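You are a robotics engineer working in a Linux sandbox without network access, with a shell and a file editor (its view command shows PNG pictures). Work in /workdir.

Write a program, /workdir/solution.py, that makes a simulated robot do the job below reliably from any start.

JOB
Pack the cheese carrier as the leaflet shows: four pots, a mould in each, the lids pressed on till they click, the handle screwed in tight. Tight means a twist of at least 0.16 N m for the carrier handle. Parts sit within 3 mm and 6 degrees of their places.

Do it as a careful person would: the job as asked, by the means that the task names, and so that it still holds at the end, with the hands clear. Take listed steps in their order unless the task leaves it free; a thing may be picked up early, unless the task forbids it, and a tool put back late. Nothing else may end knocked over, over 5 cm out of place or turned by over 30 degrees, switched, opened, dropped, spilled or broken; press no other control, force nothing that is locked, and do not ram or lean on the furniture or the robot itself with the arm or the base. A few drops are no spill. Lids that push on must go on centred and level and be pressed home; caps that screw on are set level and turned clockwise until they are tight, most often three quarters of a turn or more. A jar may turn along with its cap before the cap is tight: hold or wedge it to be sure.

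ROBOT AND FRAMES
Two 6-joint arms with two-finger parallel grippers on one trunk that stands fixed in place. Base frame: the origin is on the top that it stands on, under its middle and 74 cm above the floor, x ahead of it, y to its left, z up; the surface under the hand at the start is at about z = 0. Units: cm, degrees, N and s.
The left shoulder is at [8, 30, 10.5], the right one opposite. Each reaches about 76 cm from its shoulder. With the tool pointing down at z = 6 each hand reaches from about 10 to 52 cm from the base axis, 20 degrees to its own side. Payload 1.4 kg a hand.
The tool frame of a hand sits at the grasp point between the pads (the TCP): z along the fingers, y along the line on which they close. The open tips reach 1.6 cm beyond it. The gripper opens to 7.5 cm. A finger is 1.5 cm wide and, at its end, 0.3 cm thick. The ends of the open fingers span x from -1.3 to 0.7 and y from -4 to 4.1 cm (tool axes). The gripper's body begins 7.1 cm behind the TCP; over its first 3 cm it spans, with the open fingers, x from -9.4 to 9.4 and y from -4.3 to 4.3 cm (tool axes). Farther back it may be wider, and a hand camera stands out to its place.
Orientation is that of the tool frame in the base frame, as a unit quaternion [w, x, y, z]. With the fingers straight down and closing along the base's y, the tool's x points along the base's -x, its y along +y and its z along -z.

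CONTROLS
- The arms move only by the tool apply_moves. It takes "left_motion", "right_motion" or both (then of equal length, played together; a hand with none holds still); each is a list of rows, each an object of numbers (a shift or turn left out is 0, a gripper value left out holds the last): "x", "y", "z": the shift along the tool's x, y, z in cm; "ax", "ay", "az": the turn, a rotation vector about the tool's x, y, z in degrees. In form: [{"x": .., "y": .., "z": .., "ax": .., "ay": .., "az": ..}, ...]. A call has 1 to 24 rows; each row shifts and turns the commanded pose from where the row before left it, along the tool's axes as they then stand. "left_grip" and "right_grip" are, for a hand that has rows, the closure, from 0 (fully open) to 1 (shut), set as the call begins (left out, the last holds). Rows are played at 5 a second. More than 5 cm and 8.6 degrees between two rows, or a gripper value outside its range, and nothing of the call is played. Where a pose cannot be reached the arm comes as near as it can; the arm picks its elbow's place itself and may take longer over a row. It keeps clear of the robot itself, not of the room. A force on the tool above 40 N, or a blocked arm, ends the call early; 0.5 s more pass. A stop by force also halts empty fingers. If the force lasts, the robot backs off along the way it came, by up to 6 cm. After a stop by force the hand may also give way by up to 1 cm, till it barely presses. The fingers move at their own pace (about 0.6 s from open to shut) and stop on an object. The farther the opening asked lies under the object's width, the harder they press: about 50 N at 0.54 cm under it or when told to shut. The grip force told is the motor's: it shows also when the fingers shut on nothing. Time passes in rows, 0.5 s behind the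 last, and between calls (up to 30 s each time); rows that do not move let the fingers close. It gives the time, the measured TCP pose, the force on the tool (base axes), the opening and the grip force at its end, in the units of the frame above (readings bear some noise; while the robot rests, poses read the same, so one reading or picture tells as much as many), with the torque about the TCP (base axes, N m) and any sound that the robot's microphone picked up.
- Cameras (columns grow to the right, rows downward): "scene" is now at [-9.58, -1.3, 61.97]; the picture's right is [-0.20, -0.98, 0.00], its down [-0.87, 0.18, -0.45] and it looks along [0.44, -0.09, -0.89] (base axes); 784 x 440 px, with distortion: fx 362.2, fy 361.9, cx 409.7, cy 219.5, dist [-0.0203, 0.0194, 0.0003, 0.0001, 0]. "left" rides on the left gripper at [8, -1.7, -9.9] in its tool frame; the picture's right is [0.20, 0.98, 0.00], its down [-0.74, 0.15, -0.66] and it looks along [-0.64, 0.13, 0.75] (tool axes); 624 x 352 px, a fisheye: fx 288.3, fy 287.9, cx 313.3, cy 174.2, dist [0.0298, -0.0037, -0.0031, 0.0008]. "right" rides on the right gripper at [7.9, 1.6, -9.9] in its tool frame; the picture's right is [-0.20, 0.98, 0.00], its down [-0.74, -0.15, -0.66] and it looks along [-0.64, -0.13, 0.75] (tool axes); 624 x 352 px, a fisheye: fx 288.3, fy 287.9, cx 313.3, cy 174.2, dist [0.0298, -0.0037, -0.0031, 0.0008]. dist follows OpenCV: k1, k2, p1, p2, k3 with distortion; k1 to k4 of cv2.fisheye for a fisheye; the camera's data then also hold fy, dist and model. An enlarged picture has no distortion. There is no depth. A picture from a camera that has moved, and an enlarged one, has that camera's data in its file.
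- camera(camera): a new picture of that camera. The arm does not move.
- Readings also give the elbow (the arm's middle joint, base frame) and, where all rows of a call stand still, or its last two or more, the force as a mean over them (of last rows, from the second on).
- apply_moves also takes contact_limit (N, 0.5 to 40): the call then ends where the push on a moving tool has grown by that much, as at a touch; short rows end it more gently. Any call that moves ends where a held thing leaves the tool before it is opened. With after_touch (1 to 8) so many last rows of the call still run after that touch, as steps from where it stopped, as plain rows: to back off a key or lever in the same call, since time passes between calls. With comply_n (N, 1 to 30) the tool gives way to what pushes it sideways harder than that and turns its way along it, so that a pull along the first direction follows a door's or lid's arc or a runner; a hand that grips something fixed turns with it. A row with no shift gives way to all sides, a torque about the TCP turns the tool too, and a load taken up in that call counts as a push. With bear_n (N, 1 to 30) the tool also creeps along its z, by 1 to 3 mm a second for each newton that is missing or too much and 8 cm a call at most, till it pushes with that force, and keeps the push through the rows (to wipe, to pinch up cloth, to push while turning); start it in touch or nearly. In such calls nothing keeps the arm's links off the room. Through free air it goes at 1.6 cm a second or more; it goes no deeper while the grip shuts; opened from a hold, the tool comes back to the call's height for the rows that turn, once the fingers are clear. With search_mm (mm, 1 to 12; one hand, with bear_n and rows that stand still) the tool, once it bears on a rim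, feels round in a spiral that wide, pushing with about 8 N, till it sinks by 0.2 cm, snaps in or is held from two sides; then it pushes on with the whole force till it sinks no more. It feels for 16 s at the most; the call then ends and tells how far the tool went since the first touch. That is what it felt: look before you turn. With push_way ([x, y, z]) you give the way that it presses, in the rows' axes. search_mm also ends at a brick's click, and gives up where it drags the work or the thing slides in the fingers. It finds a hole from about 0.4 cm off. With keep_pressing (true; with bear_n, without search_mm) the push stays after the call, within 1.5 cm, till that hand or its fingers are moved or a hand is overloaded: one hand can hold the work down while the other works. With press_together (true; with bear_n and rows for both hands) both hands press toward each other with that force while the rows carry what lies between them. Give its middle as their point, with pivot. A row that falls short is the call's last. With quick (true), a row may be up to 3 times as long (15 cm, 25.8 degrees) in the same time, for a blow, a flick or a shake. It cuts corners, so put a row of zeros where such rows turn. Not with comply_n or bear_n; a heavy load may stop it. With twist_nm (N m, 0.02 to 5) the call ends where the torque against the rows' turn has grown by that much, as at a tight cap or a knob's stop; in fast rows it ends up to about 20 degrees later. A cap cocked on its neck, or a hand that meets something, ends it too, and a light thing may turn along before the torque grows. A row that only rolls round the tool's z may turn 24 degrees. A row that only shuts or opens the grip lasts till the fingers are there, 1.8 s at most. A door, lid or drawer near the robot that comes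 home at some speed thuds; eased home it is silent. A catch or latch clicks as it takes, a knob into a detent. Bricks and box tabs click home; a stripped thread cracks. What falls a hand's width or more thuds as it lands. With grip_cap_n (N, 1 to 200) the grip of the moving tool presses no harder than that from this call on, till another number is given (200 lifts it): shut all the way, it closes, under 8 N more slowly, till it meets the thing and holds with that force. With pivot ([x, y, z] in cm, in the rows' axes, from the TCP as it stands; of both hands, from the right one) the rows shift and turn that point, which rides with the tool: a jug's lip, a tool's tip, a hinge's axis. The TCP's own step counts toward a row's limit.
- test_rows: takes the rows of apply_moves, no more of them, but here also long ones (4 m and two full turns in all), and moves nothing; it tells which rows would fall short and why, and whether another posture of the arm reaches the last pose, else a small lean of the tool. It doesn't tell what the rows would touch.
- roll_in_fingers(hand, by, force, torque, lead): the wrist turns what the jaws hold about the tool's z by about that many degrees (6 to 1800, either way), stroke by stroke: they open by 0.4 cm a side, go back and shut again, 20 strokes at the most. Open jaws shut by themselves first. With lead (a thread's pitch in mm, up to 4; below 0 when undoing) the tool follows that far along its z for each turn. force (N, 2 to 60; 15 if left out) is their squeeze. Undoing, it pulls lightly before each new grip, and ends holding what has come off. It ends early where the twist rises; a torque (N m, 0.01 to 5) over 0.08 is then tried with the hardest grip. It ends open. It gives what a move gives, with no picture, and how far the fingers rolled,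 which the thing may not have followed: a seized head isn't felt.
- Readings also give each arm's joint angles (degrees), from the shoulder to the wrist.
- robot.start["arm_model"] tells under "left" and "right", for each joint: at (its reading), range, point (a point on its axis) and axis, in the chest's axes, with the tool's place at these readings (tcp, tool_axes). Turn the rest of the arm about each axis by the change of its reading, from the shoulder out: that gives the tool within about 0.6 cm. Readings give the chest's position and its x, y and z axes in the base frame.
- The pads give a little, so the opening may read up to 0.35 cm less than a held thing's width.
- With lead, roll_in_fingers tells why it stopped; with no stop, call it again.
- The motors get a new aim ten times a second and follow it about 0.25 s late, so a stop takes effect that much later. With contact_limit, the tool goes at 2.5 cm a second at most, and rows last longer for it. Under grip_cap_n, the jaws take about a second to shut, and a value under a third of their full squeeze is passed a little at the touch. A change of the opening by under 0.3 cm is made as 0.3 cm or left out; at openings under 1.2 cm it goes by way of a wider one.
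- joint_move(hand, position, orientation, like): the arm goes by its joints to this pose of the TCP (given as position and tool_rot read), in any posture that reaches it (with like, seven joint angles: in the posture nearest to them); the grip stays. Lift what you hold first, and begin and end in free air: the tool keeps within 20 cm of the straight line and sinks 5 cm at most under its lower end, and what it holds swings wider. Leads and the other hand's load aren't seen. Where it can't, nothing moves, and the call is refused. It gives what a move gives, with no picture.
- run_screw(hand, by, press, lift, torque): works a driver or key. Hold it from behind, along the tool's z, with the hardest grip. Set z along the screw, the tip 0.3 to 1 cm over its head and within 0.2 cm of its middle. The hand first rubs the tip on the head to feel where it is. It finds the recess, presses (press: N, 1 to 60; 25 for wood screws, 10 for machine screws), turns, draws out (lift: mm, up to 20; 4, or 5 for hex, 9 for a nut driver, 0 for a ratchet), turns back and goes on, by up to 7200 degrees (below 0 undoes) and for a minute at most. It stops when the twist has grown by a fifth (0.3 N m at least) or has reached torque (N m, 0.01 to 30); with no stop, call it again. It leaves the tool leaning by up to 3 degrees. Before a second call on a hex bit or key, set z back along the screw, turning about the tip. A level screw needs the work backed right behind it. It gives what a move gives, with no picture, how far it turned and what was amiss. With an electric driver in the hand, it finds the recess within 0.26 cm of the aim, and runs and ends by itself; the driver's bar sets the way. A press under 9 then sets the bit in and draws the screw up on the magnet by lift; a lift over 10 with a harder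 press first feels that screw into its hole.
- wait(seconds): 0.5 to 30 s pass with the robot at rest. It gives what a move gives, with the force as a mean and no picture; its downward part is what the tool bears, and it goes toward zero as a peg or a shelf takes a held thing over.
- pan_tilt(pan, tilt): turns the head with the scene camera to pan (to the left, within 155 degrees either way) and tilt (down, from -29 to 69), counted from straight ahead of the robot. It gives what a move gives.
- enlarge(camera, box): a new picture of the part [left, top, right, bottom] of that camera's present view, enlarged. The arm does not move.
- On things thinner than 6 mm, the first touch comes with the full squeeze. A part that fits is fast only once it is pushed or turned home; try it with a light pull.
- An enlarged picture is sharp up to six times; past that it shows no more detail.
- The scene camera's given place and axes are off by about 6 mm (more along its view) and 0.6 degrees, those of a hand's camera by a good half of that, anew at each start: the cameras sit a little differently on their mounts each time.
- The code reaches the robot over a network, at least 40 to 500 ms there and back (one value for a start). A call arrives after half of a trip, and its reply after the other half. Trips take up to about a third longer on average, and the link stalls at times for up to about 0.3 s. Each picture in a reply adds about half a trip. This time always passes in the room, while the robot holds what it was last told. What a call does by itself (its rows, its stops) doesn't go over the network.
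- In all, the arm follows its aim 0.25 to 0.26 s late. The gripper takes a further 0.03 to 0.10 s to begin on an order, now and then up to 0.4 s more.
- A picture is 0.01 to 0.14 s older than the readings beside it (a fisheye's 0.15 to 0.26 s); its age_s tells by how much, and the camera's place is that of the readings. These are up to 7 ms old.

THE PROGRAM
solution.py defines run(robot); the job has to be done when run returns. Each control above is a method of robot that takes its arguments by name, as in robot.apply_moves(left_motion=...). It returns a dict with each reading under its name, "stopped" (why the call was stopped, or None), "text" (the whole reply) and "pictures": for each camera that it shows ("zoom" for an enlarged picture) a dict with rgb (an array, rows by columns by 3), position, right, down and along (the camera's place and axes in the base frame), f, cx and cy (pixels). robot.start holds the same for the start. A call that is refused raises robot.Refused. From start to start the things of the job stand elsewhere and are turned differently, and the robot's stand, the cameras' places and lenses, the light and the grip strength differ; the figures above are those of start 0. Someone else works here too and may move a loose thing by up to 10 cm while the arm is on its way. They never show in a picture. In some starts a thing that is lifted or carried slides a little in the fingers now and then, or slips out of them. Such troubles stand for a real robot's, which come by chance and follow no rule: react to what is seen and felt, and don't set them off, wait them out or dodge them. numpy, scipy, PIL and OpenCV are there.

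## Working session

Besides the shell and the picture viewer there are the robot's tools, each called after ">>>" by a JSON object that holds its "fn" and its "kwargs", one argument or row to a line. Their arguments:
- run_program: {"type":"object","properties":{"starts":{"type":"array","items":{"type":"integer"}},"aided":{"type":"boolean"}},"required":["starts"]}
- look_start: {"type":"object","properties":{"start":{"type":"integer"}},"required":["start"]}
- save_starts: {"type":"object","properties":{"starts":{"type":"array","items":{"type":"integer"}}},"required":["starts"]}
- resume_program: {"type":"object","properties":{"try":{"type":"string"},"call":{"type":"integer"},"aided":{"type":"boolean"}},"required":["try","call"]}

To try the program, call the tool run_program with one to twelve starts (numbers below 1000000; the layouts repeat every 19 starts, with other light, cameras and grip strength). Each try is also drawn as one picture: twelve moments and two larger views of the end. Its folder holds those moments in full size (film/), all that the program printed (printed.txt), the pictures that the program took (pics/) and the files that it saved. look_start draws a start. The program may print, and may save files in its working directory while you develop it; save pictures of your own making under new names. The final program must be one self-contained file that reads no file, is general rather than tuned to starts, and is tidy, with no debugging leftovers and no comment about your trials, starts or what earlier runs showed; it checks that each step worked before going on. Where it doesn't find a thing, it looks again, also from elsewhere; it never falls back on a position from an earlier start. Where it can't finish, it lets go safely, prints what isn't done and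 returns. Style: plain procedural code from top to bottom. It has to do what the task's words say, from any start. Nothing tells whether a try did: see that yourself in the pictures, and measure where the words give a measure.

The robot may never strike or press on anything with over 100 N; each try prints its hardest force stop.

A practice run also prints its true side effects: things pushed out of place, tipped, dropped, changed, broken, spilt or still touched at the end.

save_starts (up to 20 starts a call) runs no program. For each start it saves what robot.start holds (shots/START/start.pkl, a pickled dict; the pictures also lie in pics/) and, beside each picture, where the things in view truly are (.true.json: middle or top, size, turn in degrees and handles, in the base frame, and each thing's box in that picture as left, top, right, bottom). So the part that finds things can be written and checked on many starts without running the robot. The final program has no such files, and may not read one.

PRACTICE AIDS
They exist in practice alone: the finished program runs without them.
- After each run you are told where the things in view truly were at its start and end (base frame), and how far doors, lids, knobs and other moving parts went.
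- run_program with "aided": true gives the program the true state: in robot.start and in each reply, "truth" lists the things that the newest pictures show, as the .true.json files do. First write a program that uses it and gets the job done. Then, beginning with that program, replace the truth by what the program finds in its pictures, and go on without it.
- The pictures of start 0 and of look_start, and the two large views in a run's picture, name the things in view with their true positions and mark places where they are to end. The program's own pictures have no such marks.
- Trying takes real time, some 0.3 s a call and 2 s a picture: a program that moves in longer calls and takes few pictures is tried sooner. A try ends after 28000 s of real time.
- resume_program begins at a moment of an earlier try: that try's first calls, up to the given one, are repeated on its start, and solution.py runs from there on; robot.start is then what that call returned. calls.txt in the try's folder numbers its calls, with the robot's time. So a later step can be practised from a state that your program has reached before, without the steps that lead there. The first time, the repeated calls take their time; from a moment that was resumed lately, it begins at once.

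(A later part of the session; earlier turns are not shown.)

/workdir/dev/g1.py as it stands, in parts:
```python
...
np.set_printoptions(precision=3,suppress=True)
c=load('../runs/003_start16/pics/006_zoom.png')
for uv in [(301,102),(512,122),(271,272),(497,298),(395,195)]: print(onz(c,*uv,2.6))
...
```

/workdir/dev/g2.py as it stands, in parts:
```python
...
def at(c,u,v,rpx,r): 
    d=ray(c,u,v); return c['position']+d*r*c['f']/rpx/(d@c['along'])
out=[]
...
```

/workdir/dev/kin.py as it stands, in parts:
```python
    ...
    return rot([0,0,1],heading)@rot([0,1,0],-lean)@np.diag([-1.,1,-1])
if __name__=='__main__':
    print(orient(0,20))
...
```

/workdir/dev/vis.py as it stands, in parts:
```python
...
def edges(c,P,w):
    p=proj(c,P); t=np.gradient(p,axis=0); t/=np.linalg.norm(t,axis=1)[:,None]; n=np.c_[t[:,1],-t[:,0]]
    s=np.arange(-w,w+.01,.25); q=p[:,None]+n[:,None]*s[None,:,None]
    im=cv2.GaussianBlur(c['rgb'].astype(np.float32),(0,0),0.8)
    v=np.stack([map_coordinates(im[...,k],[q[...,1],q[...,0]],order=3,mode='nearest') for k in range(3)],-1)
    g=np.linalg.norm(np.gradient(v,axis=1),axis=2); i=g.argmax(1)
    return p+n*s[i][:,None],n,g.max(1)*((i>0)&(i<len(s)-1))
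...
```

View /workdir/pics/a.png

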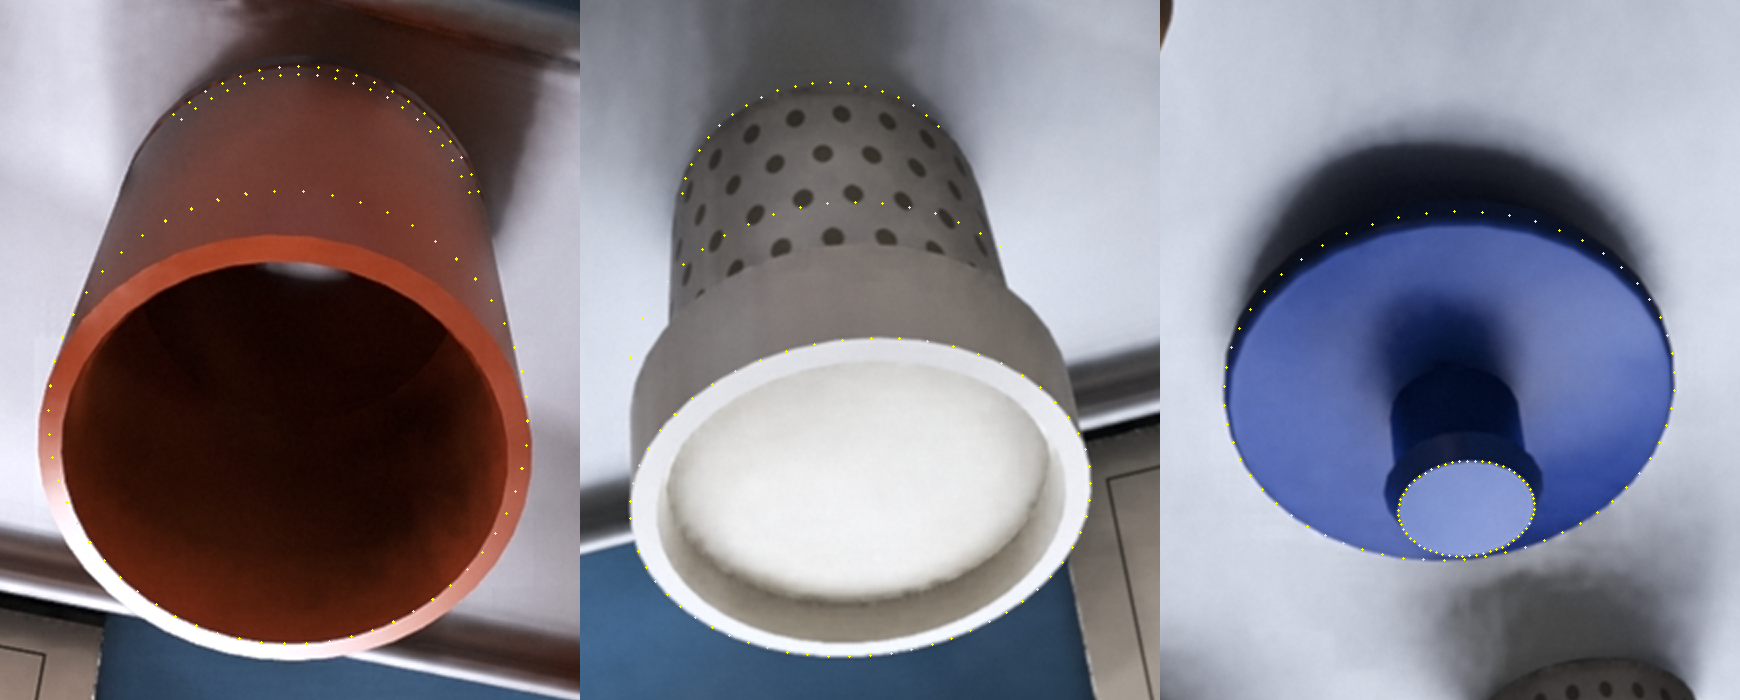

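View /workdir/pics/b.png

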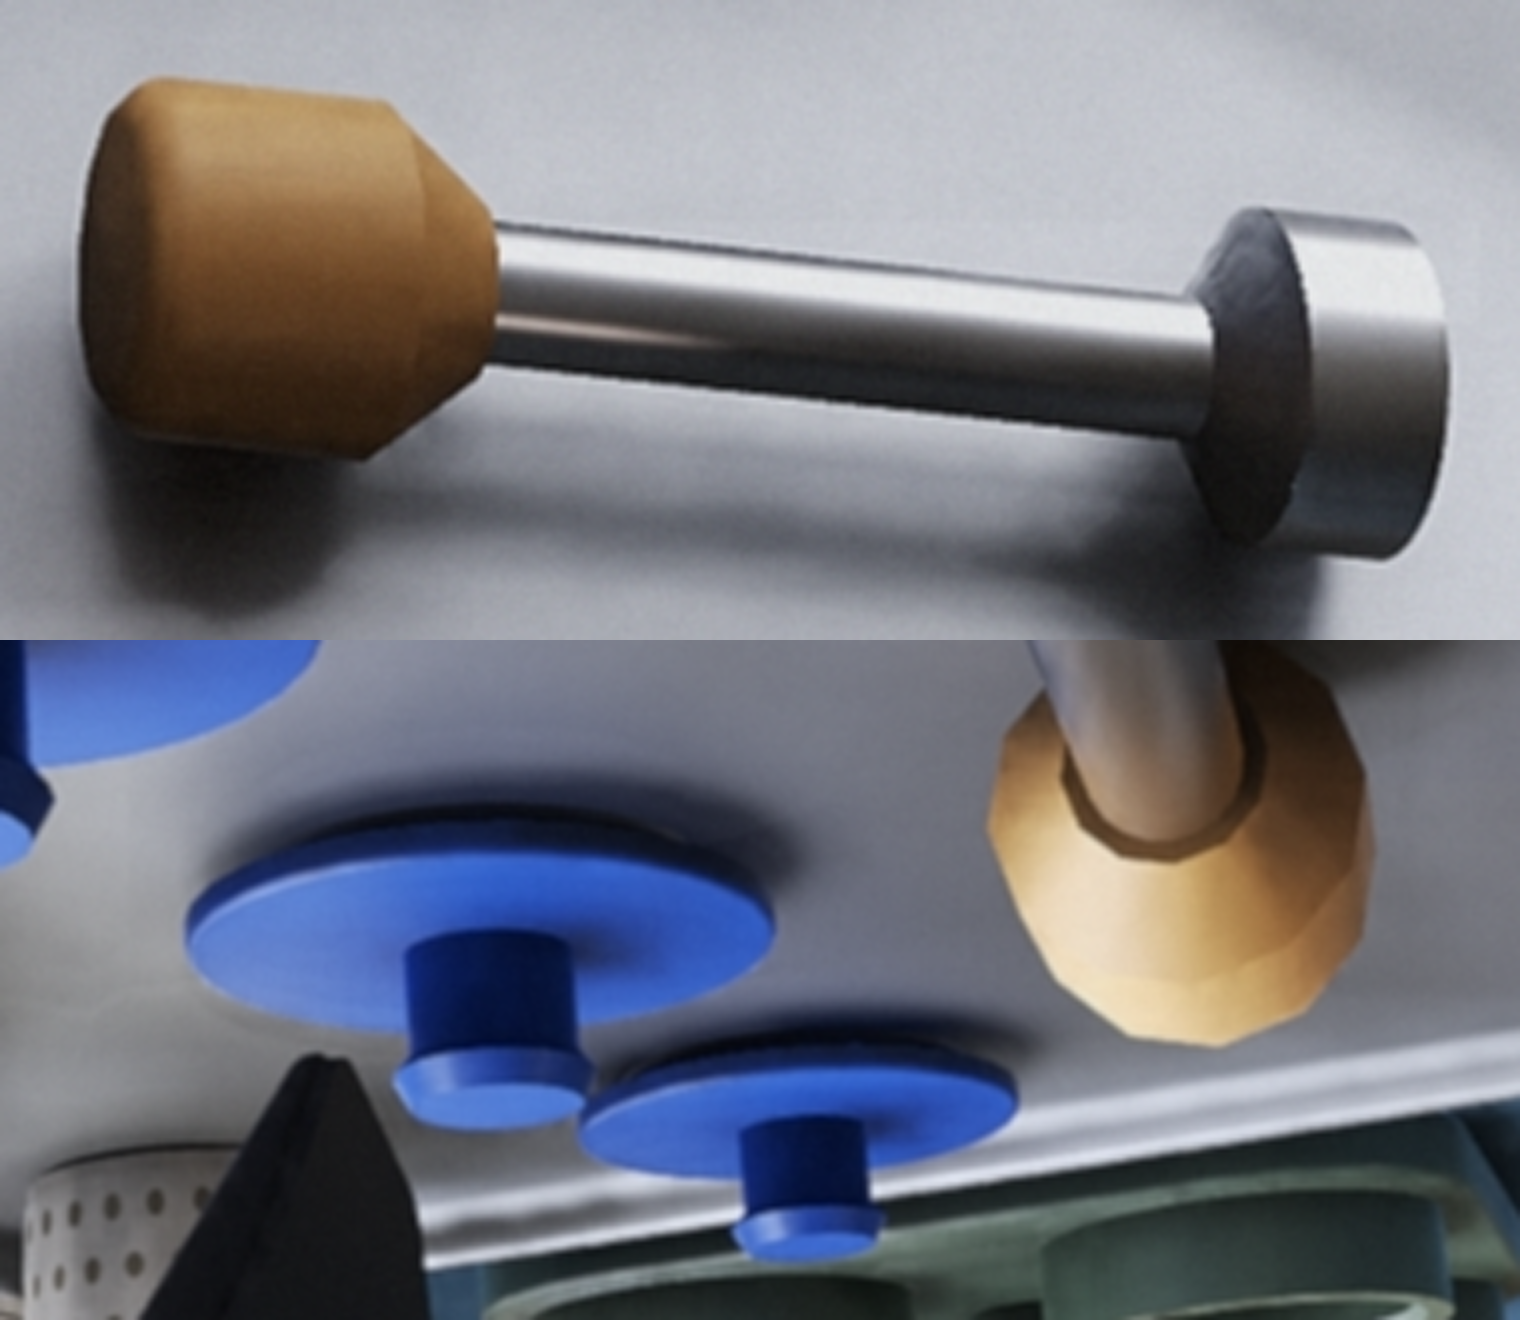

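```bash
cd /workdir/dev; cat > core.py <<'EOF'
import cv2
import numpy as np
from scipy.ndimage import map_coordinates
from scipy.spatial import cKDTree
from scipy.spatial.transform import Rotation

UP = np.array([0.0, 0.0, 1.0])

# Turned shapes, in cm from their foot: sharp rims (height, radius) and walls (bottom, top, radius).
SHAPES = {
    "pot": {"rims": [(5.0, 2.675), (5.0, 2.40), (0.15, 2.675)], "walls": [(0.15, 5.0, 2.675)]},
    "mould": {"rims": [(5.2, 2.675), (5.2, 2.40), (3.9, 2.675), (0.1, 2.2)],
              "walls": [(3.9, 5.2, 2.675), (0.1, 3.9, 2.25)]},
    "lid": {"rims": [(0.75, 2.72), (0.5, 2.75), (2.2, 0.78), (0.75, 0.75)],
            "walls": [(0.5, 0.75, 2.72), (0.75, 1.9, 0.75), (1.9, 2.2, 0.8)]},
    "socket": {"rims": [(1.6, 3.276), (1.6, 2.87), (0.0, 3.276)], "walls": [(0.0, 1.6, 3.276)]},
    "boss": {"rims": [(1.6, 1.35), (0.0, 1.4), (2.8, 0.33)], "walls": [(0.0, 1.6, 1.39), (1.6, 2.8, 0.38)]},
    "handle": {"rims": [(0.0, 1.4), (1.0, 1.4), (10.45, 1.25)],
               "walls": [(0.0, 1.0, 1.4), (1.6, 7.6, 0.55), (8.4, 10.3, 1.47)]},
}


def unit(v):
    return v / np.linalg.norm(v, axis=-1, keepdims=True)


def turn(vector):
    return Rotation.from_rotvec(np.asarray(vector, float), degrees=True).as_matrix()


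def project(view, points):
    """Pixels of base-frame points in an enlarged (distortion-free) picture."""
    d = points - view["position"]
    depth = np.maximum(d @ view["along"], 0.5)
    return np.stack([view["cx"] + view["f"] * (d @ view["right"]) / depth,
                     view["cy"] + view["f"] * (d @ view["down"]) / depth], -1)


def find_edges(view):
    """Adds the picture's edge points, and per edge direction the distance to the nearest of them."""
    image = cv2.GaussianBlur(np.sqrt(view["rgb"].astype(np.float32) + 12.0) * 20.0, (0, 0), 1.1)
    gx, gy = cv2.Sobel(image, cv2.CV_32F, 1, 0), cv2.Sobel(image, cv2.CV_32F, 0, 1)
    xx, yy, xy = (gx * gx).mean(2), (gy * gy).mean(2), (gx * gy).mean(2)
    angle = 0.5 * np.arctan2(2 * xy, xx - yy)
    strength = np.sqrt(0.5 * (xx + yy + np.hypot(xx - yy, 2 * xy)))
    low = max(9.0, 2.2 * float(np.median(strength)))
    crest = cv2.Canny((8 * strength * np.cos(angle)).astype(np.int16), (8 * strength * np.sin(angle)).astype(np.int16),
                      8 * low, 16 * low, L2gradient=True)
    v, u = np.nonzero(crest)
    a = angle[v, u]
    before, after = (map_coordinates(strength, [v + s * np.sin(a), u + s * np.cos(a)], order=1, mode="nearest")
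                     for s in (-1, 1))
    shift = np.clip(0.5 * (after - before) / np.maximum(2 * strength[v, u] - before - after, 1e-3), -0.7, 0.7)
    view["edges"] = np.c_[u + shift * np.cos(a), v + shift * np.sin(a)]
    view["tree"] = cKDTree(np.c_[view["edges"], 6 * np.cos(2 * a), 6 * np.sin(2 * a)])
    view["gaps"] = np.empty((8,) + crest.shape, np.float32)
    for k in range(8):
        alike = np.cos(2 * a - k * np.pi / 4) > 0.75
        blank = np.ones(crest.shape, np.uint8)
        blank[v[alike], u[alike]] = 0
        view["gaps"][k] = cv2.distanceTransform(blank, cv2.DIST_L2, 3)
    view.setdefault("clear", np.ones(crest.shape, bool))


def thing(parts, place, axes=None):
    """A rigid group of shapes: parts are (shape name, foot in the group's own frame)."""
    if isinstance(parts, str):
        parts = [(parts, np.zeros(3))]
    return {"parts": parts, "p": np.array(place, float), "R": np.eye(3) if axes is None else axes}


def hidden(points, eye, item, margin):
    """Which points the item's walls, grown by the margin, hide from the eye."""
    out = np.zeros(len(points), bool)
    start, way = (eye - item["p"]) @ item["R"], (points - eye) @ item["R"]
    a = np.maximum(way[:, 0] ** 2 + way[:, 1] ** 2, 1e-9)
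    rise = np.where(np.abs(way[:, 2]) < 1e-6, 1e-6, way[:, 2])
    for name, foot in item["parts"]:
        o = start - foot
        b = way[:, :2] @ o[:2]
        for bottom, top, radius in SHAPES[name]["walls"]:
            room = b * b - a * (o[:2] @ o[:2] - (radius + margin) ** 2)
            root = np.sqrt(np.maximum(room, 0))
            z0, z1 = (bottom - margin - o[2]) / rise, (top + margin - o[2]) / rise
            enter = np.maximum(np.maximum((-b - root) / a, np.minimum(z0, z1)), 0)
            leave = np.minimum(np.minimum((-b + root) / a, np.maximum(z0, z1)), 1)
            out |= (room > 0) & (enter < leave)
    return out


def outline(view, item, others=(), spacing=0.3):
    """The item's edges that the view should show: points and their directions, in the item's frame."""
    eye = (view["position"] - item["p"]) @ item["R"]
    points, ways = [], []
    for name, foot in item["parts"]:
        for height, radius in SHAPES[name]["rims"]:
            a = np.linspace(0, 2 * np.pi, int(2 * np.pi * radius / spacing) + 1, endpoint=False)
            points.append(foot + np.c_[radius * np.cos(a), radius * np.sin(a), np.full(len(a), height)])
            ways.append(np.c_[-np.sin(a), np.cos(a), 0 * a])
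        o = eye - foot
        for bottom, top, radius in SHAPES[name]["walls"]:
            z = np.arange(bottom + spacing / 2, top - 0.05, spacing)
            if np.hypot(o[0], o[1]) > radius + 1 and len(z):
                for side in (-1, 1):
                    a = np.arctan2(o[1], o[0]) + side * np.arccos(radius / np.hypot(o[0], o[1]))
                    points.append(foot + np.c_[0 * z + radius * np.cos(a), 0 * z + radius * np.sin(a), z])
                    ways.append(np.tile(UP, (len(z), 1)))
    points, ways = np.vstack(points), np.vstack(ways)
    world = points @ item["R"].T + item["p"]
    keep = ~hidden(world, view["position"], item, -0.04)
    for other in others:
        keep &= ~hidden(world, view["position"], other, 0.12)
    return points[keep], ways[keep]


def in_view(view, pixels):
    """Rounded pixel indices, and which of them lie in the picture and clear of the fingers."""
    rows, columns = view["clear"].shape
    u, v = np.rint(pixels[..., 0]).astype(int), np.rint(pixels[..., 1]).astype(int)
    inside = (u > 1) & (u < columns - 2) & (v > 1) & (v < rows - 2)
    u, v = np.clip(u, 0, columns - 1), np.clip(v, 0, rows - 1)
    return u, v, inside & view["clear"][v, u]


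def edge_normals(view, world, ways):
    pixels = project(view, world)
    step = project(view, world + 0.02 * ways) - pixels
    return pixels, np.arctan2(step[..., 0], -step[..., 1])


def match(view, item, points, ways, shifts, reach):
    """For each shift of the item, the share of its outline that lies within reach (pixels) of like edges."""
    world = points @ item["R"].T + item["p"]
    _, angle = edge_normals(view, world, ways @ item["R"].T)
    u, v, seen = in_view(view, project(view, world + shifts[:, None]))
    gap = view["gaps"][np.rint(angle * 8 / np.pi).astype(int) % 8, v, u]
    return (np.maximum(0, 1 - gap / reach) * seen).sum(1) / np.maximum(seen.sum(1), 0.5 * len(points) + 1)


def refine(view, item, others=(), slack=(1.0, 1.0, 1.0, 4.0, 4.0, 4.0), reaches=(5, 4, 3, 2.2, 1.6, 1.2, 1.2)):
    """Fits the item's pose to the edges; slack is how far it may be off (cm along, degrees about x, y, z)."""
    item = dict(item)
    moved, stiffness = np.zeros(6), np.diag(4.0 / np.square(slack))
    for k, reach in enumerate(reaches):
        if k in (0, 3):
            points, ways = outline(view, item, others)
            if len(points) < 8:
                return dict(item, fit=0.0, count=0)
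        world = points @ item["R"].T + item["p"]
        middle = world.mean(0)
        pixels, angle = edge_normals(view, world, ways @ item["R"].T)
        normal = np.c_[np.cos(angle), np.sin(angle)]
        seen = in_view(view, pixels)[2]
        distance, nearest = view["tree"].query(np.c_[pixels, 6 * np.cos(2 * angle), 6 * np.sin(2 * angle)])
        error = ((view["edges"][nearest] - pixels) * normal).sum(1)
        weight = seen * (distance < 2 * reach + 2.5) / (1 + (error / reach) ** 2) ** 2
        slope = np.stack([((project(view, world + 0.01 * e) - pixels) * normal).sum(1) * 100 for e in np.eye(3)], 1)
        jacobian = np.c_[slope, np.radians(np.cross(world - middle, slope))]
        step = np.linalg.solve(jacobian.T @ (jacobian * weight[:, None]) + stiffness,
                               jacobian.T @ (weight * error) - stiffness @ moved)
        moved += step
        item["p"] = middle + step[:3] + turn(step[3:]) @ (item["p"] - middle)
        item["R"] = turn(step[3:]) @ item["R"]
    item["count"] = int(seen.sum())
    item["fit"] = float((seen * (distance < 4) / (1 + (error / 1.5) ** 4)).sum() / max(seen.sum(), 0.4 * len(points)))
    return item


def locate(view, item, others=(), spread=1.5, slack=(1.0, 1.0, 1.0, 4.0, 4.0, 4.0), tries=6):
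    """Searches a cube of half-width spread round the item's pose and refines the best few matches."""
    points, ways = outline(view, item, others, 0.45)
    if len(points) < 8:
        return dict(item, fit=0.0, count=0)
    sight = unit(points.mean(0) @ item["R"].T + item["p"] - view["position"])
    across = unit(np.cross(sight, view["down"]))
    flat, deep = np.linspace(-spread, spread, 25), np.linspace(-spread, spread, 9)
    shifts = np.stack(np.meshgrid(flat, flat, deep), -1).reshape(-1, 3) @ [across, np.cross(sight, across), sight]
    scale = view["f"] / ((item["p"] - view["position"]) @ view["along"])
    score = match(view, item, points, ways, shifts, max(3.0, scale * spread / 10))
    found = []
    for _ in range(tries):
        best = shifts[score.argmax()]
        found.append(refine(view, dict(item, p=item["p"] + best), others, slack))
        apart = shifts - best
        score[np.linalg.norm(apart - 0.75 * np.outer(apart @ sight, sight), axis=1) < 0.14 * spread] = -1
    return max(found, key=lambda candidate: candidate["fit"])
EOF
cat > dv.py <<'EOF'
import json,sys
import numpy as np, cv2
np.set_printoptions(precision=2,suppress=True,linewidth=200)
def load(path,C=None):
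    c=json.load(open(path.replace('.png','.json')))
    for k in('position','right','down','along','dist'):
        if k in c: c[k]=np.array(c[k],float)
    c['rgb']=cv2.imread(path)[:,:,::-1].copy()
    if C: C.find_edges(c)
    return c
def show(C,view,items,scale=2,edges=False,others=()):
    im=view['rgb'].copy()
    if 'clear' in view: im[~view['clear']]=im[~view['clear']]//2+np.array([0,60,0],np.uint8)
    im=cv2.resize(im,None,fx=scale,fy=scale,interpolation=cv2.INTER_CUBIC)
    if edges:
        for u,v in (view['edges']+.5)*scale-.5: im[min(int(round(v)),im.shape[0]-1),min(int(round(u)),im.shape[1]-1)]=(0,255,0)
    cols=[(255,255,0),(255,0,255),(0,255,255),(255,128,0)]
    for i,it in enumerate(items):
        P,_=C.outline(view,it,[o for o in list(items)+list(others) if o is not it])
        for u,v in (C.project(view,P@it['R'].T+it['p'])+.5)*scale-.5:
            if abs(u)<1e4 and abs(v)<1e4: cv2.circle(im,(int(round(u)),int(round(v))),1,cols[i%4],-1)
    return im[:,:,::-1].copy()
def tilt(it): return np.degrees(np.arcsin(it['R'][:2,2]))
EOF
cat > g3.py <<'EOF'
import core as C, time
from dv import *
D='../runs/005_start7/pics/'
out=[]
for f,name,p,crop in [('030','pot',[37.8,26.9,.6],(170,60,460,410)),('014','mould',[39.8,-19.3,.6],(130,60,420,410)),('011','lid',[31.3,-19.3,.6],(100,60,390,410))]:
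    t=time.time(); v=load(D+f+'_zoom.png',C); t1=time.time()
    it=C.locate(v,C.thing(name,p)); print(name,it['p'],tilt(it),it['fit'],it['count'],t1-t,time.time()-t1)
    out.append(show(C,v,[it],2,True)[crop[1]*2:crop[3]*2,crop[0]*2:crop[2]*2])
cv2.imwrite('../pics/a.png',np.hstack(out))
EOF
python3 g3.py
```

```text
pot [38.02 27.21  0.27] [-1.57 -0.39] 0.644458487496627 165 0.14776849746704102 0.09960341453552246
mould [ 40.12 -20.17  -0.2 ] [1.42 1.59] 0.614142467018109 172 0.10585665702819824 0.12166476249694824
lid [ 31.67 -20.27  -0.27] [3.42 2.7 ] 0.6875209186308948 128 0.08912801742553711 0.07439804077148438
```

View /workdir/pics/a.png

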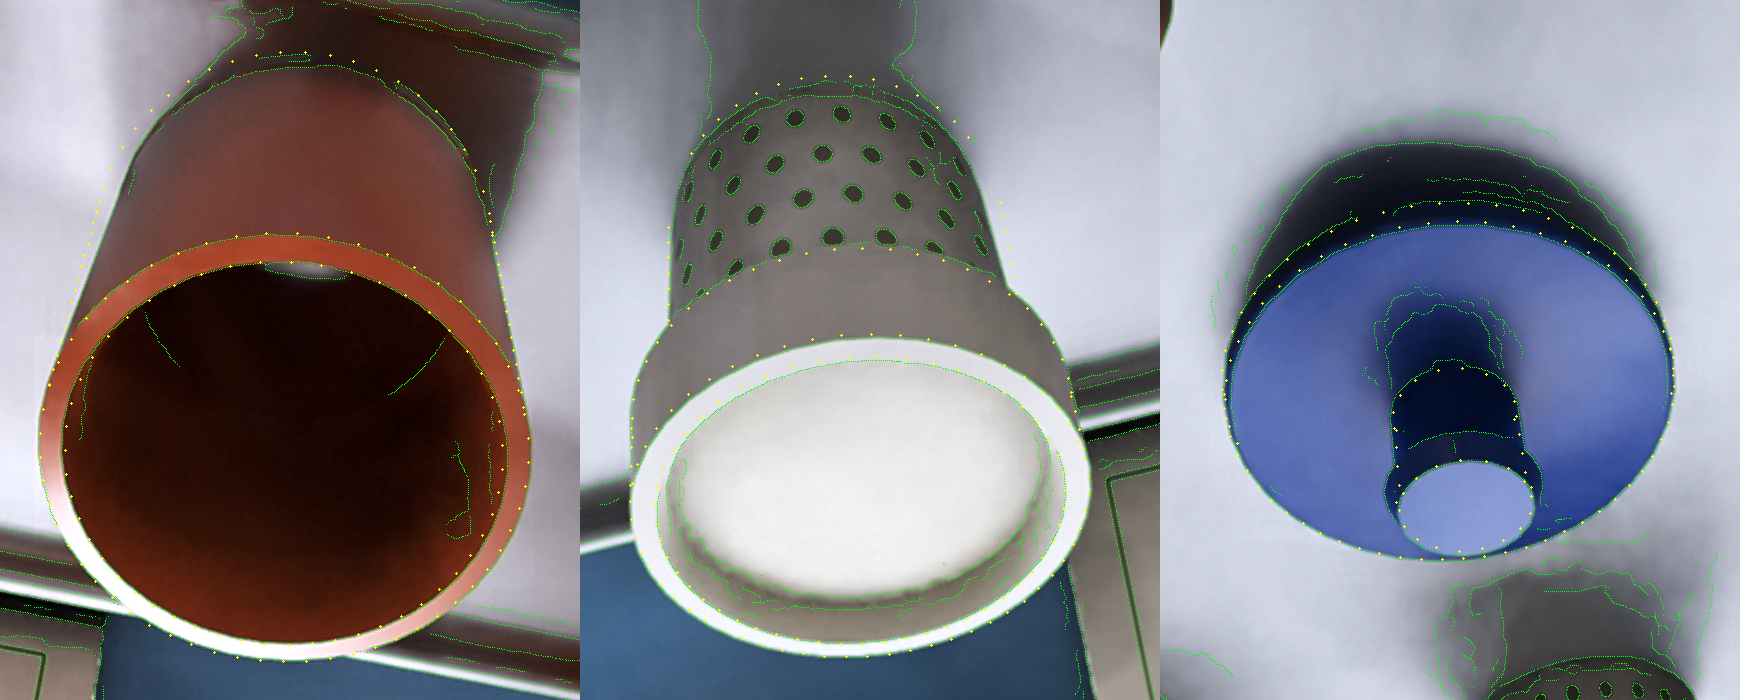

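```bash
cd /workdir/dev; python3 - <<'EOF'
s=open('core.py').read()
a=s.index('# Turned shapes'); b=s.index('def unit')
s=s[:a]+'''# Turned shapes, in cm from their foot: sharp rims (height, radius) and walls (height, radius, height, radius).
SHAPES = {}


'''+s[b:]
a=s.index('def hidden'); b=s.index('def outline')
s=s[:a]+'''def hidden(points, eye, item, margin):
    """Which points the item's walls, grown by the margin, hide from the eye."""
    out = np.zeros(len(points), bool)
    start, way = (eye - item["p"]) @ item["R"], (points - eye) @ item["R"]
    rise = np.where(np.abs(way[:, 2]) < 1e-6, 1e-6, way[:, 2])
    for name, foot in item["parts"]:
        o = start - foot
        for z0, r0, z1, r1 in SHAPES[name]["walls"]:
            flare = (r1 - r0) / (z1 - z0)
            radius, growth = r0 + margin + flare * (o[2] - z0), flare * rise
            a = way[:, 0] ** 2 + way[:, 1] ** 2 - growth ** 2
            b = way[:, :2] @ o[:2] - radius * growth
            low, high = (z0 - margin - o[2]) / rise, (z1 + margin - o[2]) / rise
            enter, leave = np.maximum(np.minimum(low, high), 0), np.minimum(np.maximum(low, high), 1)
            t = np.stack([enter, leave, np.clip(-b / np.maximum(a, 1e-9), enter, leave)])
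            out |= (enter < leave) & ((a * t * t + 2 * b * t).min(0) + o[:2] @ o[:2] < radius ** 2)
    return out


'''+s[b:]
a=s.index('        for bottom, top, radius in SHAPES[name]["walls"]:\n            z = np.arange'); b=s.index('    points, ways = np.vstack')
s=s[:a]+'''        for z0, r0, z1, r1 in SHAPES[name]["walls"]:
            flare, z = (r1 - r0) / (z1 - z0), np.arange(z0 + spacing / 2, z1 - 0.1, spacing)
            cosine = (r0 + flare * (o[2] - z0)) / max(np.hypot(o[0], o[1]), 1e-6)
            for side in (-1, 1) if abs(cosine) < 0.95 else ():
                a = np.arctan2(o[1], o[0]) + side * np.arccos(cosine)
                way = np.array([flare * np.cos(a), flare * np.sin(a), 1.0])
                points.append(foot + [r0 * np.cos(a), r0 * np.sin(a), z0] + np.outer(z - z0, way))
                ways.append(np.tile(unit(way), (len(z), 1)))
'''+s[b:]
open('core.py','w').write(s)
EOF
cat > dims.py <<'EOF'
import core as C
from dv import *
from scipy.optimize import minimize
def cost(v,it,tau=1.2):
    P,W=C.outline(v,it,spacing=0.15); w=P@it['R'].T+it['p']
    px,a=C.edge_normals(v,w,W@it['R'].T); seen=C.in_view(v,px)[2]
    d,n=v['tree'].query(np.c_[px,6*np.cos(2*a),6*np.sin(2*a)])
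    e=((v['edges'][n]-px)*np.c_[np.cos(a),np.sin(a)]).sum(1)
    return (seen*(d<5)/(1+(e/tau)**2)).sum()/seen.sum()
def fitdims(name,make,x0,cases,rounds=3,span=0.2):
    x=np.array(x0,float); C.SHAPES.update(make(x))
    its=[(v,C.locate(v,it)) for v,it in cases]
    for r in range(rounds):
        for k in range(len(x)):
            best=[]
            for d in np.linspace(-span,span,9)/(1+1.5*r):
                y=x.copy(); y[k]+=d; C.SHAPES.update(make(y))
                best.append((np.mean([cost(v,C.refine(v,it,reaches=(3,2,1.2,1.2))) for v,it in its]),y[k]))
            x[k]=max(best)[1]; C.SHAPES.update(make(x)); its=[(v,C.refine(v,it)) for v,it in its]
        print(name,np.round(x,3).tolist(),[round(cost(v,it),2) for v,it in its])
    for v,it in its: print('   ',it['p'],tilt(it))
    return its
def crop(v,it,size=420):
    P,_=C.outline(v,it); px=C.project(v,P@it['R'].T+it['p']); lo,hi=px.min(0),px.max(0); h=(hi-lo).max()/2+12; m=(lo+hi)/2; s=size/(2*h)
    im=show(C,v,[it],s); im=cv2.copyMakeBorder(im,size,size,size,size,0); a=(m*s+size/2).astype(int)
    return im[a[1]:a[1]+size,a[0]:a[0]+size]
if __name__=='__main__':
    D='../runs/005_start7/pics/'; L=lambda f,D=D: load(D+f+'_zoom.png',C); out=[]
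    def pot(x): return {'pot':{'rims':[(5,2.675),(5,x[0]),(x[1],x[2])],'walls':[(x[1],x[2],5,2.675)]}}
    v4=L('032','../runs/004_start16/pics/'); v3=L('008','../runs/003_start16/pics/')
    out+=fitdims('pot',pot,[2.4,0.15,2.5],[(L('030'),C.thing('pot',[37.8,26.9,.6])),(v4,C.thing('pot',[39.1,18.9,.6])),(v3,C.thing('pot',[40,18.9,.6])),(v3,C.thing('pot',[40,27.3,.6]))])
    def mo(x): return {'mould':{'rims':[(5.2,2.675),(5.2,x[0]),(x[1],x[2]),(x[5],x[3])],'walls':[(x[1],x[2],5.2,2.675),(x[5],x[3],x[1],x[4])]}}
    out+=fitdims('mould',mo,[2.4,3.9,2.675,2.1,2.25,0.15],[(L('014'),C.thing('mould',[39.8,-19.3,.6])),(L('011'),C.thing('mould',[40,-20,0])),(L('002'),C.thing('mould',[39.8,-19.3,.6])),(L('004'),C.thing('mould',[40,-28.3,0]))])
    def lid(x): return {'lid':{'rims':[(x[0],x[1]),(x[2],2.75),(2.2,x[3]),(x[0],x[4]),(x[5],x[6])],'walls':[(x[2],2.75,x[0],x[1]),(x[0],x[4],x[5],x[4]),(x[5],x[6],2.2,x[3])]}}
    out+=fitdims('lid',lid,[0.7,2.7,0.45,0.78,0.75,1.9,0.9],[(L('011'),C.thing('lid',[31.3,-19.3,.6])),(L('019'),C.thing('lid',[31.3,-19.3,.6])),(L('002'),C.thing('lid',[31.3,-19.3,.6])),(L('007'),C.thing('lid',[31.5,-28,0]))])
    def h(x): return {'handle':{'rims':[(x[0],x[1]),(x[2],x[1]),(x[7],x[8]),(x[5],1.47)],'walls':[(x[0],x[1],x[2],x[1]),(x[2],x[1],x[3],x[4]),(x[3],x[4],x[6],x[4]),(x[6],x[9],x[5],1.47),(x[5],1.47,x[10],1.47),(x[10],1.47,x[7],x[8])]}}
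    R=C.turn([0,0,83])@C.turn([0,89,0]); p=np.array([23.7,-25.1,2.1])-5.25*R[:,2]
    out+=fitdims('handle',h,[0.0,1.4,1.0,1.6,0.58,8.3,7.6,10.5,1.25,0.7,10.2],[(L('001'),C.thing('handle',p,R)),(L('007'),C.thing('handle',p,R)),(L('019'),C.thing('handle',p,R)),(L('003'),C.thing('handle',p+[0,-1,-.5],R))])
    ims=[crop(v,it) for v,it in out]
    cv2.imwrite('../pics/a.png',np.vstack([np.hstack(ims[k:k+4]) for k in range(0,16,4)]))
EOF
time python3 dims.py
```

```text
pot [2.4, 0.3, 2.45] [np.float64(0.85), np.float64(0.71), np.float64(0.93), np.float64(0.93)]
pot [2.4, 0.32, 2.45] [np.float64(0.86), np.float64(0.71), np.float64(0.93), np.float64(0.93)]
pot [2.4, 0.32, 2.45] [np.float64(0.86), np.float64(0.71), np.float64(0.93), np.float64(0.93)]
    [37.73 27.25  0.44] [ 0.52 -1.03]
    [38.64 19.75  0.28] [ 1.56 -1.2 ]
    [39.4  18.55  1.38] [-0.26  0.06]
    [39.46 26.86  1.38] [-0.2   0.03]
mould [2.35, 3.8, 2.675, 2.1, 2.25, 0.15] [np.float64(0.83), np.float64(0.81), np.float64(0.83), np.float64(0.86)]
mould [2.37, 3.82, 2.675, 2.08, 2.27, 0.17] [np.float64(0.9), np.float64(0.83), np.float64(0.87), np.float64(0.84)]
mould [2.37, 3.82, 2.675, 2.068, 2.27, 0.157] [np.float64(0.9), np.float64(0.84), np.float64(0.87), np.float64(0.84)]
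    [ 39.95 -20.23  -0.1 ] [2.58 2.65]
    [ 39.98 -20.09  -0.53] [2.36 2.89]
    [ 40.2  -18.58  -1.12] [-0.1  -0.38]
    [ 39.27 -28.09   0.19] [3.08 0.84]
lid [0.7, 2.65, 0.5, 0.78, 0.75, 1.9, 0.95] [np.float64(0.73), np.float64(0.81), np.float64(0.86), np.float64(0.87)]
lid [0.7, 2.65, 0.48, 0.78, 0.77, 1.92, 0.93] [np.float64(0.79), np.float64(0.8), np.float64(0.88), np.float64(0.88)]
lid [0.7, 2.65, 0.492, 0.792, 0.77, 1.908, 0.93] [np.float64(0.8), np.float64(0.8), np.float64(0.9), np.float64(0.87)]
    [ 31.64 -20.26  -0.16] [2.14 3.06]
    [ 30.9  -18.28   0.11] [ 1.86 -1.14]
    [ 31.82 -18.68  -1.11] [-0.72  0.04]
    [ 31.19 -28.1   -0.14] [2.47 2.25]
handle [-0.1, 1.4, 1.0, 1.5, 0.63, 8.3, 7.4, 10.5, 1.25, 0.7, 10.35] [np.float64(0.7), np.float64(0.78), np.float64(0.75), np.float64(0.64)]
handle [-0.12, 1.42, 1.0, 1.46, 0.61, 8.3, 7.42, 10.48, 1.25, 0.72, 10.35] [np.float64(0.77), np.float64(0.84), np.float64(0.75), np.float64(0.67)]
handle [-0.12, 1.395, 1.0, 1.498, 0.61, 8.3, 7.407, 10.468, 1.25, 0.708, 10.35] [np.float64(0.78), np.float64(0.82), np.float64(0.79), np.float64(0.67)]
    [ 24.34 -30.13  -0.98] [ 5.96 83.86]
    [ 23.42 -30.97   1.37] [ 4.56 85.32]
    [ 23.15 -29.08   1.63] [ 5.22 84.74]
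    [ 22.63 -31.16   2.05] [ 5.02 84.97]
real	0m15.333s
user	0m14.781s
sys	0m0.617s
```

View /workdir/pics/a.png

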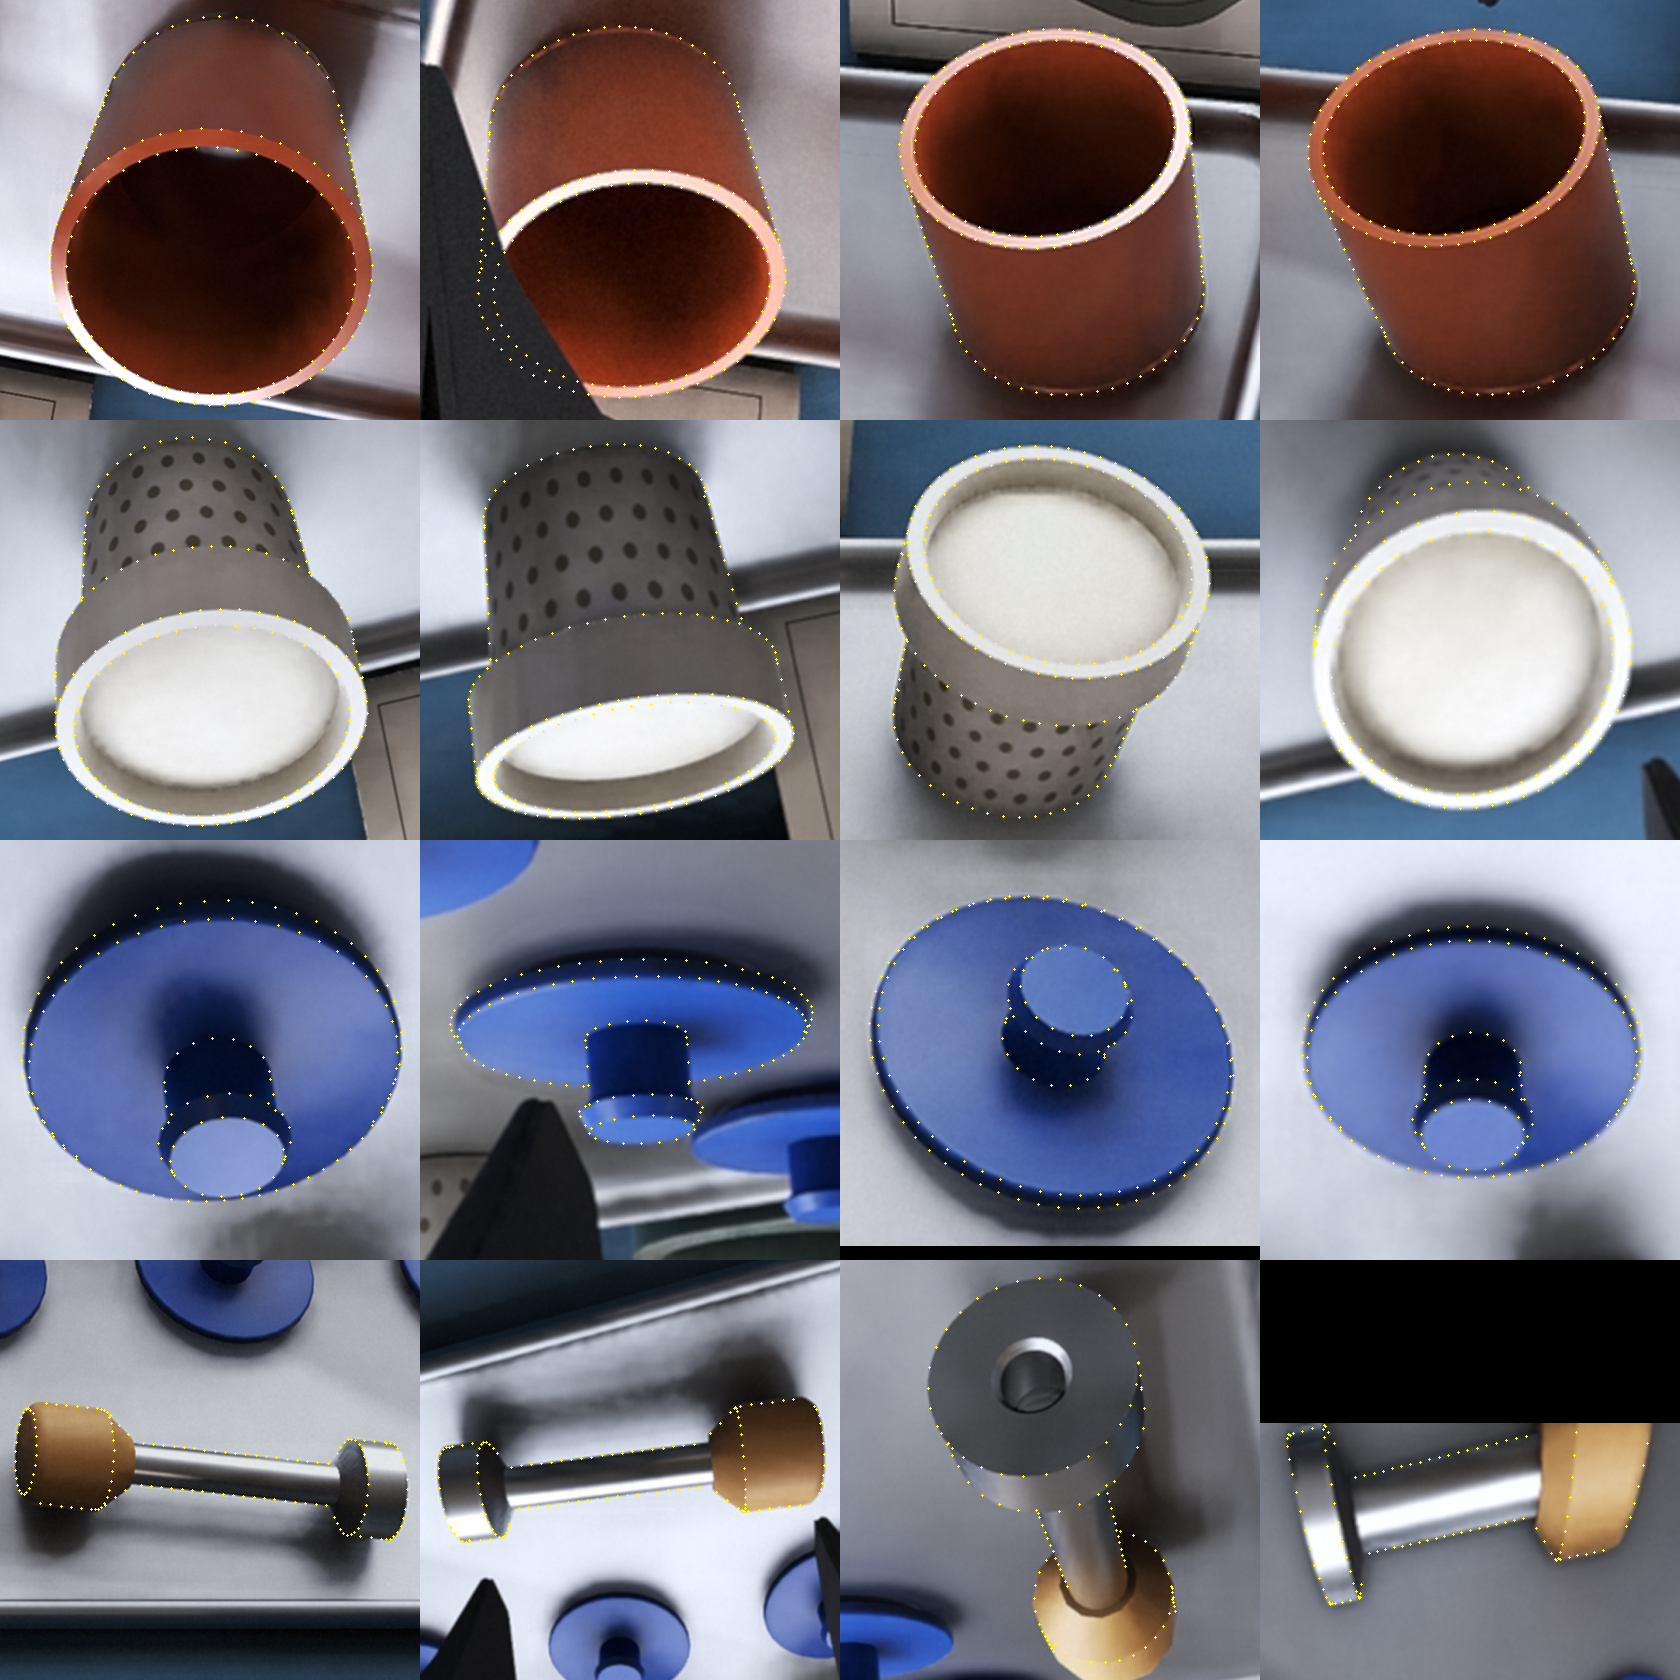

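```bash
cd /workdir/dev; python3 - <<'EOF'
s=open('core.py').read()
s=s.replace('SHAPES = {}','''SHAPES = {
    "pot": {"rims": [(5.0, 2.675), (5.0, 2.4), (0.3, 2.45)], "walls": [(0.3, 2.45, 5.0, 2.675)]},
    "mould": {"rims": [(5.2, 2.675), (5.2, 2.37), (3.82, 2.675), (0.16, 2.07)],
              "walls": [(3.82, 2.675, 5.2, 2.675), (0.16, 2.07, 3.82, 2.27)]},
    "lid": {"rims": [(0.7, 2.65), (0.49, 2.75), (2.2, 0.79), (0.7, 0.77), (1.91, 0.93)],
            "walls": [(0.49, 2.75, 0.7, 2.65), (0.7, 0.77, 1.91, 0.77), (1.91, 0.93, 2.2, 0.79)]},
    "handle": {"rims": [(0.0, 1.39), (1.1, 1.39), (8.35, 1.46), (10.5, 1.24)],
               "walls": [(0.0, 1.39, 1.1, 1.39), (1.1, 1.39, 1.6, 0.6), (1.6, 0.6, 7.46, 0.6), (7.46, 0.7, 8.35, 1.46),
                         (8.35, 1.46, 10.35, 1.46), (10.35, 1.46, 10.5, 1.24)]},
    "socket": {"rims": [(1.6, 3.276), (1.6, 2.87), (0.0, 3.276)], "walls": [(0.0, 3.276, 1.6, 3.276)]},
    "boss": {"rims": [(1.6, 1.35), (0.0, 1.4), (2.8, 0.3)], "walls": [(0.0, 1.4, 1.6, 1.39), (1.6, 0.38, 2.75, 0.38)]},
}''')
open('core.py','w').write(s)
EOF
cat > g4.py <<'EOF'
import core as C, pickle
from dv import *
from scipy.spatial.transform import Rotation as Rot
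M={}
for i in range(0,19,6):
    s=pickle.load(open(f'../shots/{i}/start.pkl','rb'))
    for h in('left','right'):
        w,x,y,z=s[h+'_tool_rot']; R=Rot.from_quat([x,y,z,w]).as_matrix(); c=s['pictures'][h]
        M[h]=(R.T@(c['position']-s[h+'_position']),R.T@np.c_[c['right'],c['down'],c['along']]); print(i,h,M[h][0],M[h][1][:,2])
F=np.array([[.45,0,1.6],[-.3,0,1.6],[.45,.3,1.6],[-.3,.3,1.6],[.7,0,-1],[-1.3,0,-1],[.7,.7,-1],[-1.3,.7,-1],[1,0,-6.3],[-7,0,-6.3],[1,2.4,-6.3],[-7,2.4,-6.3]])
out=[]
for f,h,w in[('../runs/005_start7/pics/004','right',7.5),('../runs/005_start7/pics/026','left',7.5),('../runs/004_start16/pics/032','left',0)]:
    v=load(f+'_zoom.png'); R=np.c_[v['right'],v['down'],v['along']]@M[h][1].T; p=v['position']-R@M[h][0]
    im=v['rgb'][:,:,::-1].copy(); im=(255*(im/255.)**0.6).astype(np.uint8)
    for s in(-1,1):
        P=(F+[0,w/2,0])*[1,s,1]; px=C.project(v,P@R.T+p)
        for k in(0,4): cv2.polylines(im,[cv2.convexHull(px[k:k+8].astype(np.int32))],True,(0,255,255),1)
        for q in px: cv2.circle(im,tuple(q.astype(int)),2,(0,0,255),-1)
    out.append(im)
cv2.imwrite('../pics/a.png',np.hstack(out))
v=cv2.imread('../runs/005_start7/pics/023_zoom.png')[:400,100:600]; v=(255*(v/255.)**0.5).astype(np.uint8)
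v2=cv2.imread('../runs/005_start7/pics/019_zoom.png')[490:624,190:357];v2=(255*(v2/255.)**0.5).astype(np.uint8)
cv2.imwrite('../pics/b.png',np.hstack([cv2.resize(v,(800,640),interpolation=cv2.INTER_CUBIC),cv2.resize(v2,(800,640),interpolation=cv2.INTER_CUBIC)]))
EOF
python3 g4.py
```

```text
0 left [ 8.   -1.69 -9.9 ] [-0.64  0.13  0.75]
0 right [ 7.97  1.64 -9.94] [-0.64 -0.14  0.75]
6 left [ 7.94 -1.63 -9.99] [-0.64  0.13  0.75]
6 right [ 7.88  1.71 -9.97] [-0.64 -0.13  0.75]
12 left [  7.85  -1.61 -10.01] [-0.64  0.13  0.75]
12 right [  7.84   1.64 -10.01] [-0.64 -0.13  0.75]
18 left [ 7.9  -1.59 -9.98] [-0.64  0.13  0.75]
18 right [  7.84   1.62 -10.  ] [-0.64 -0.13  0.75]
```

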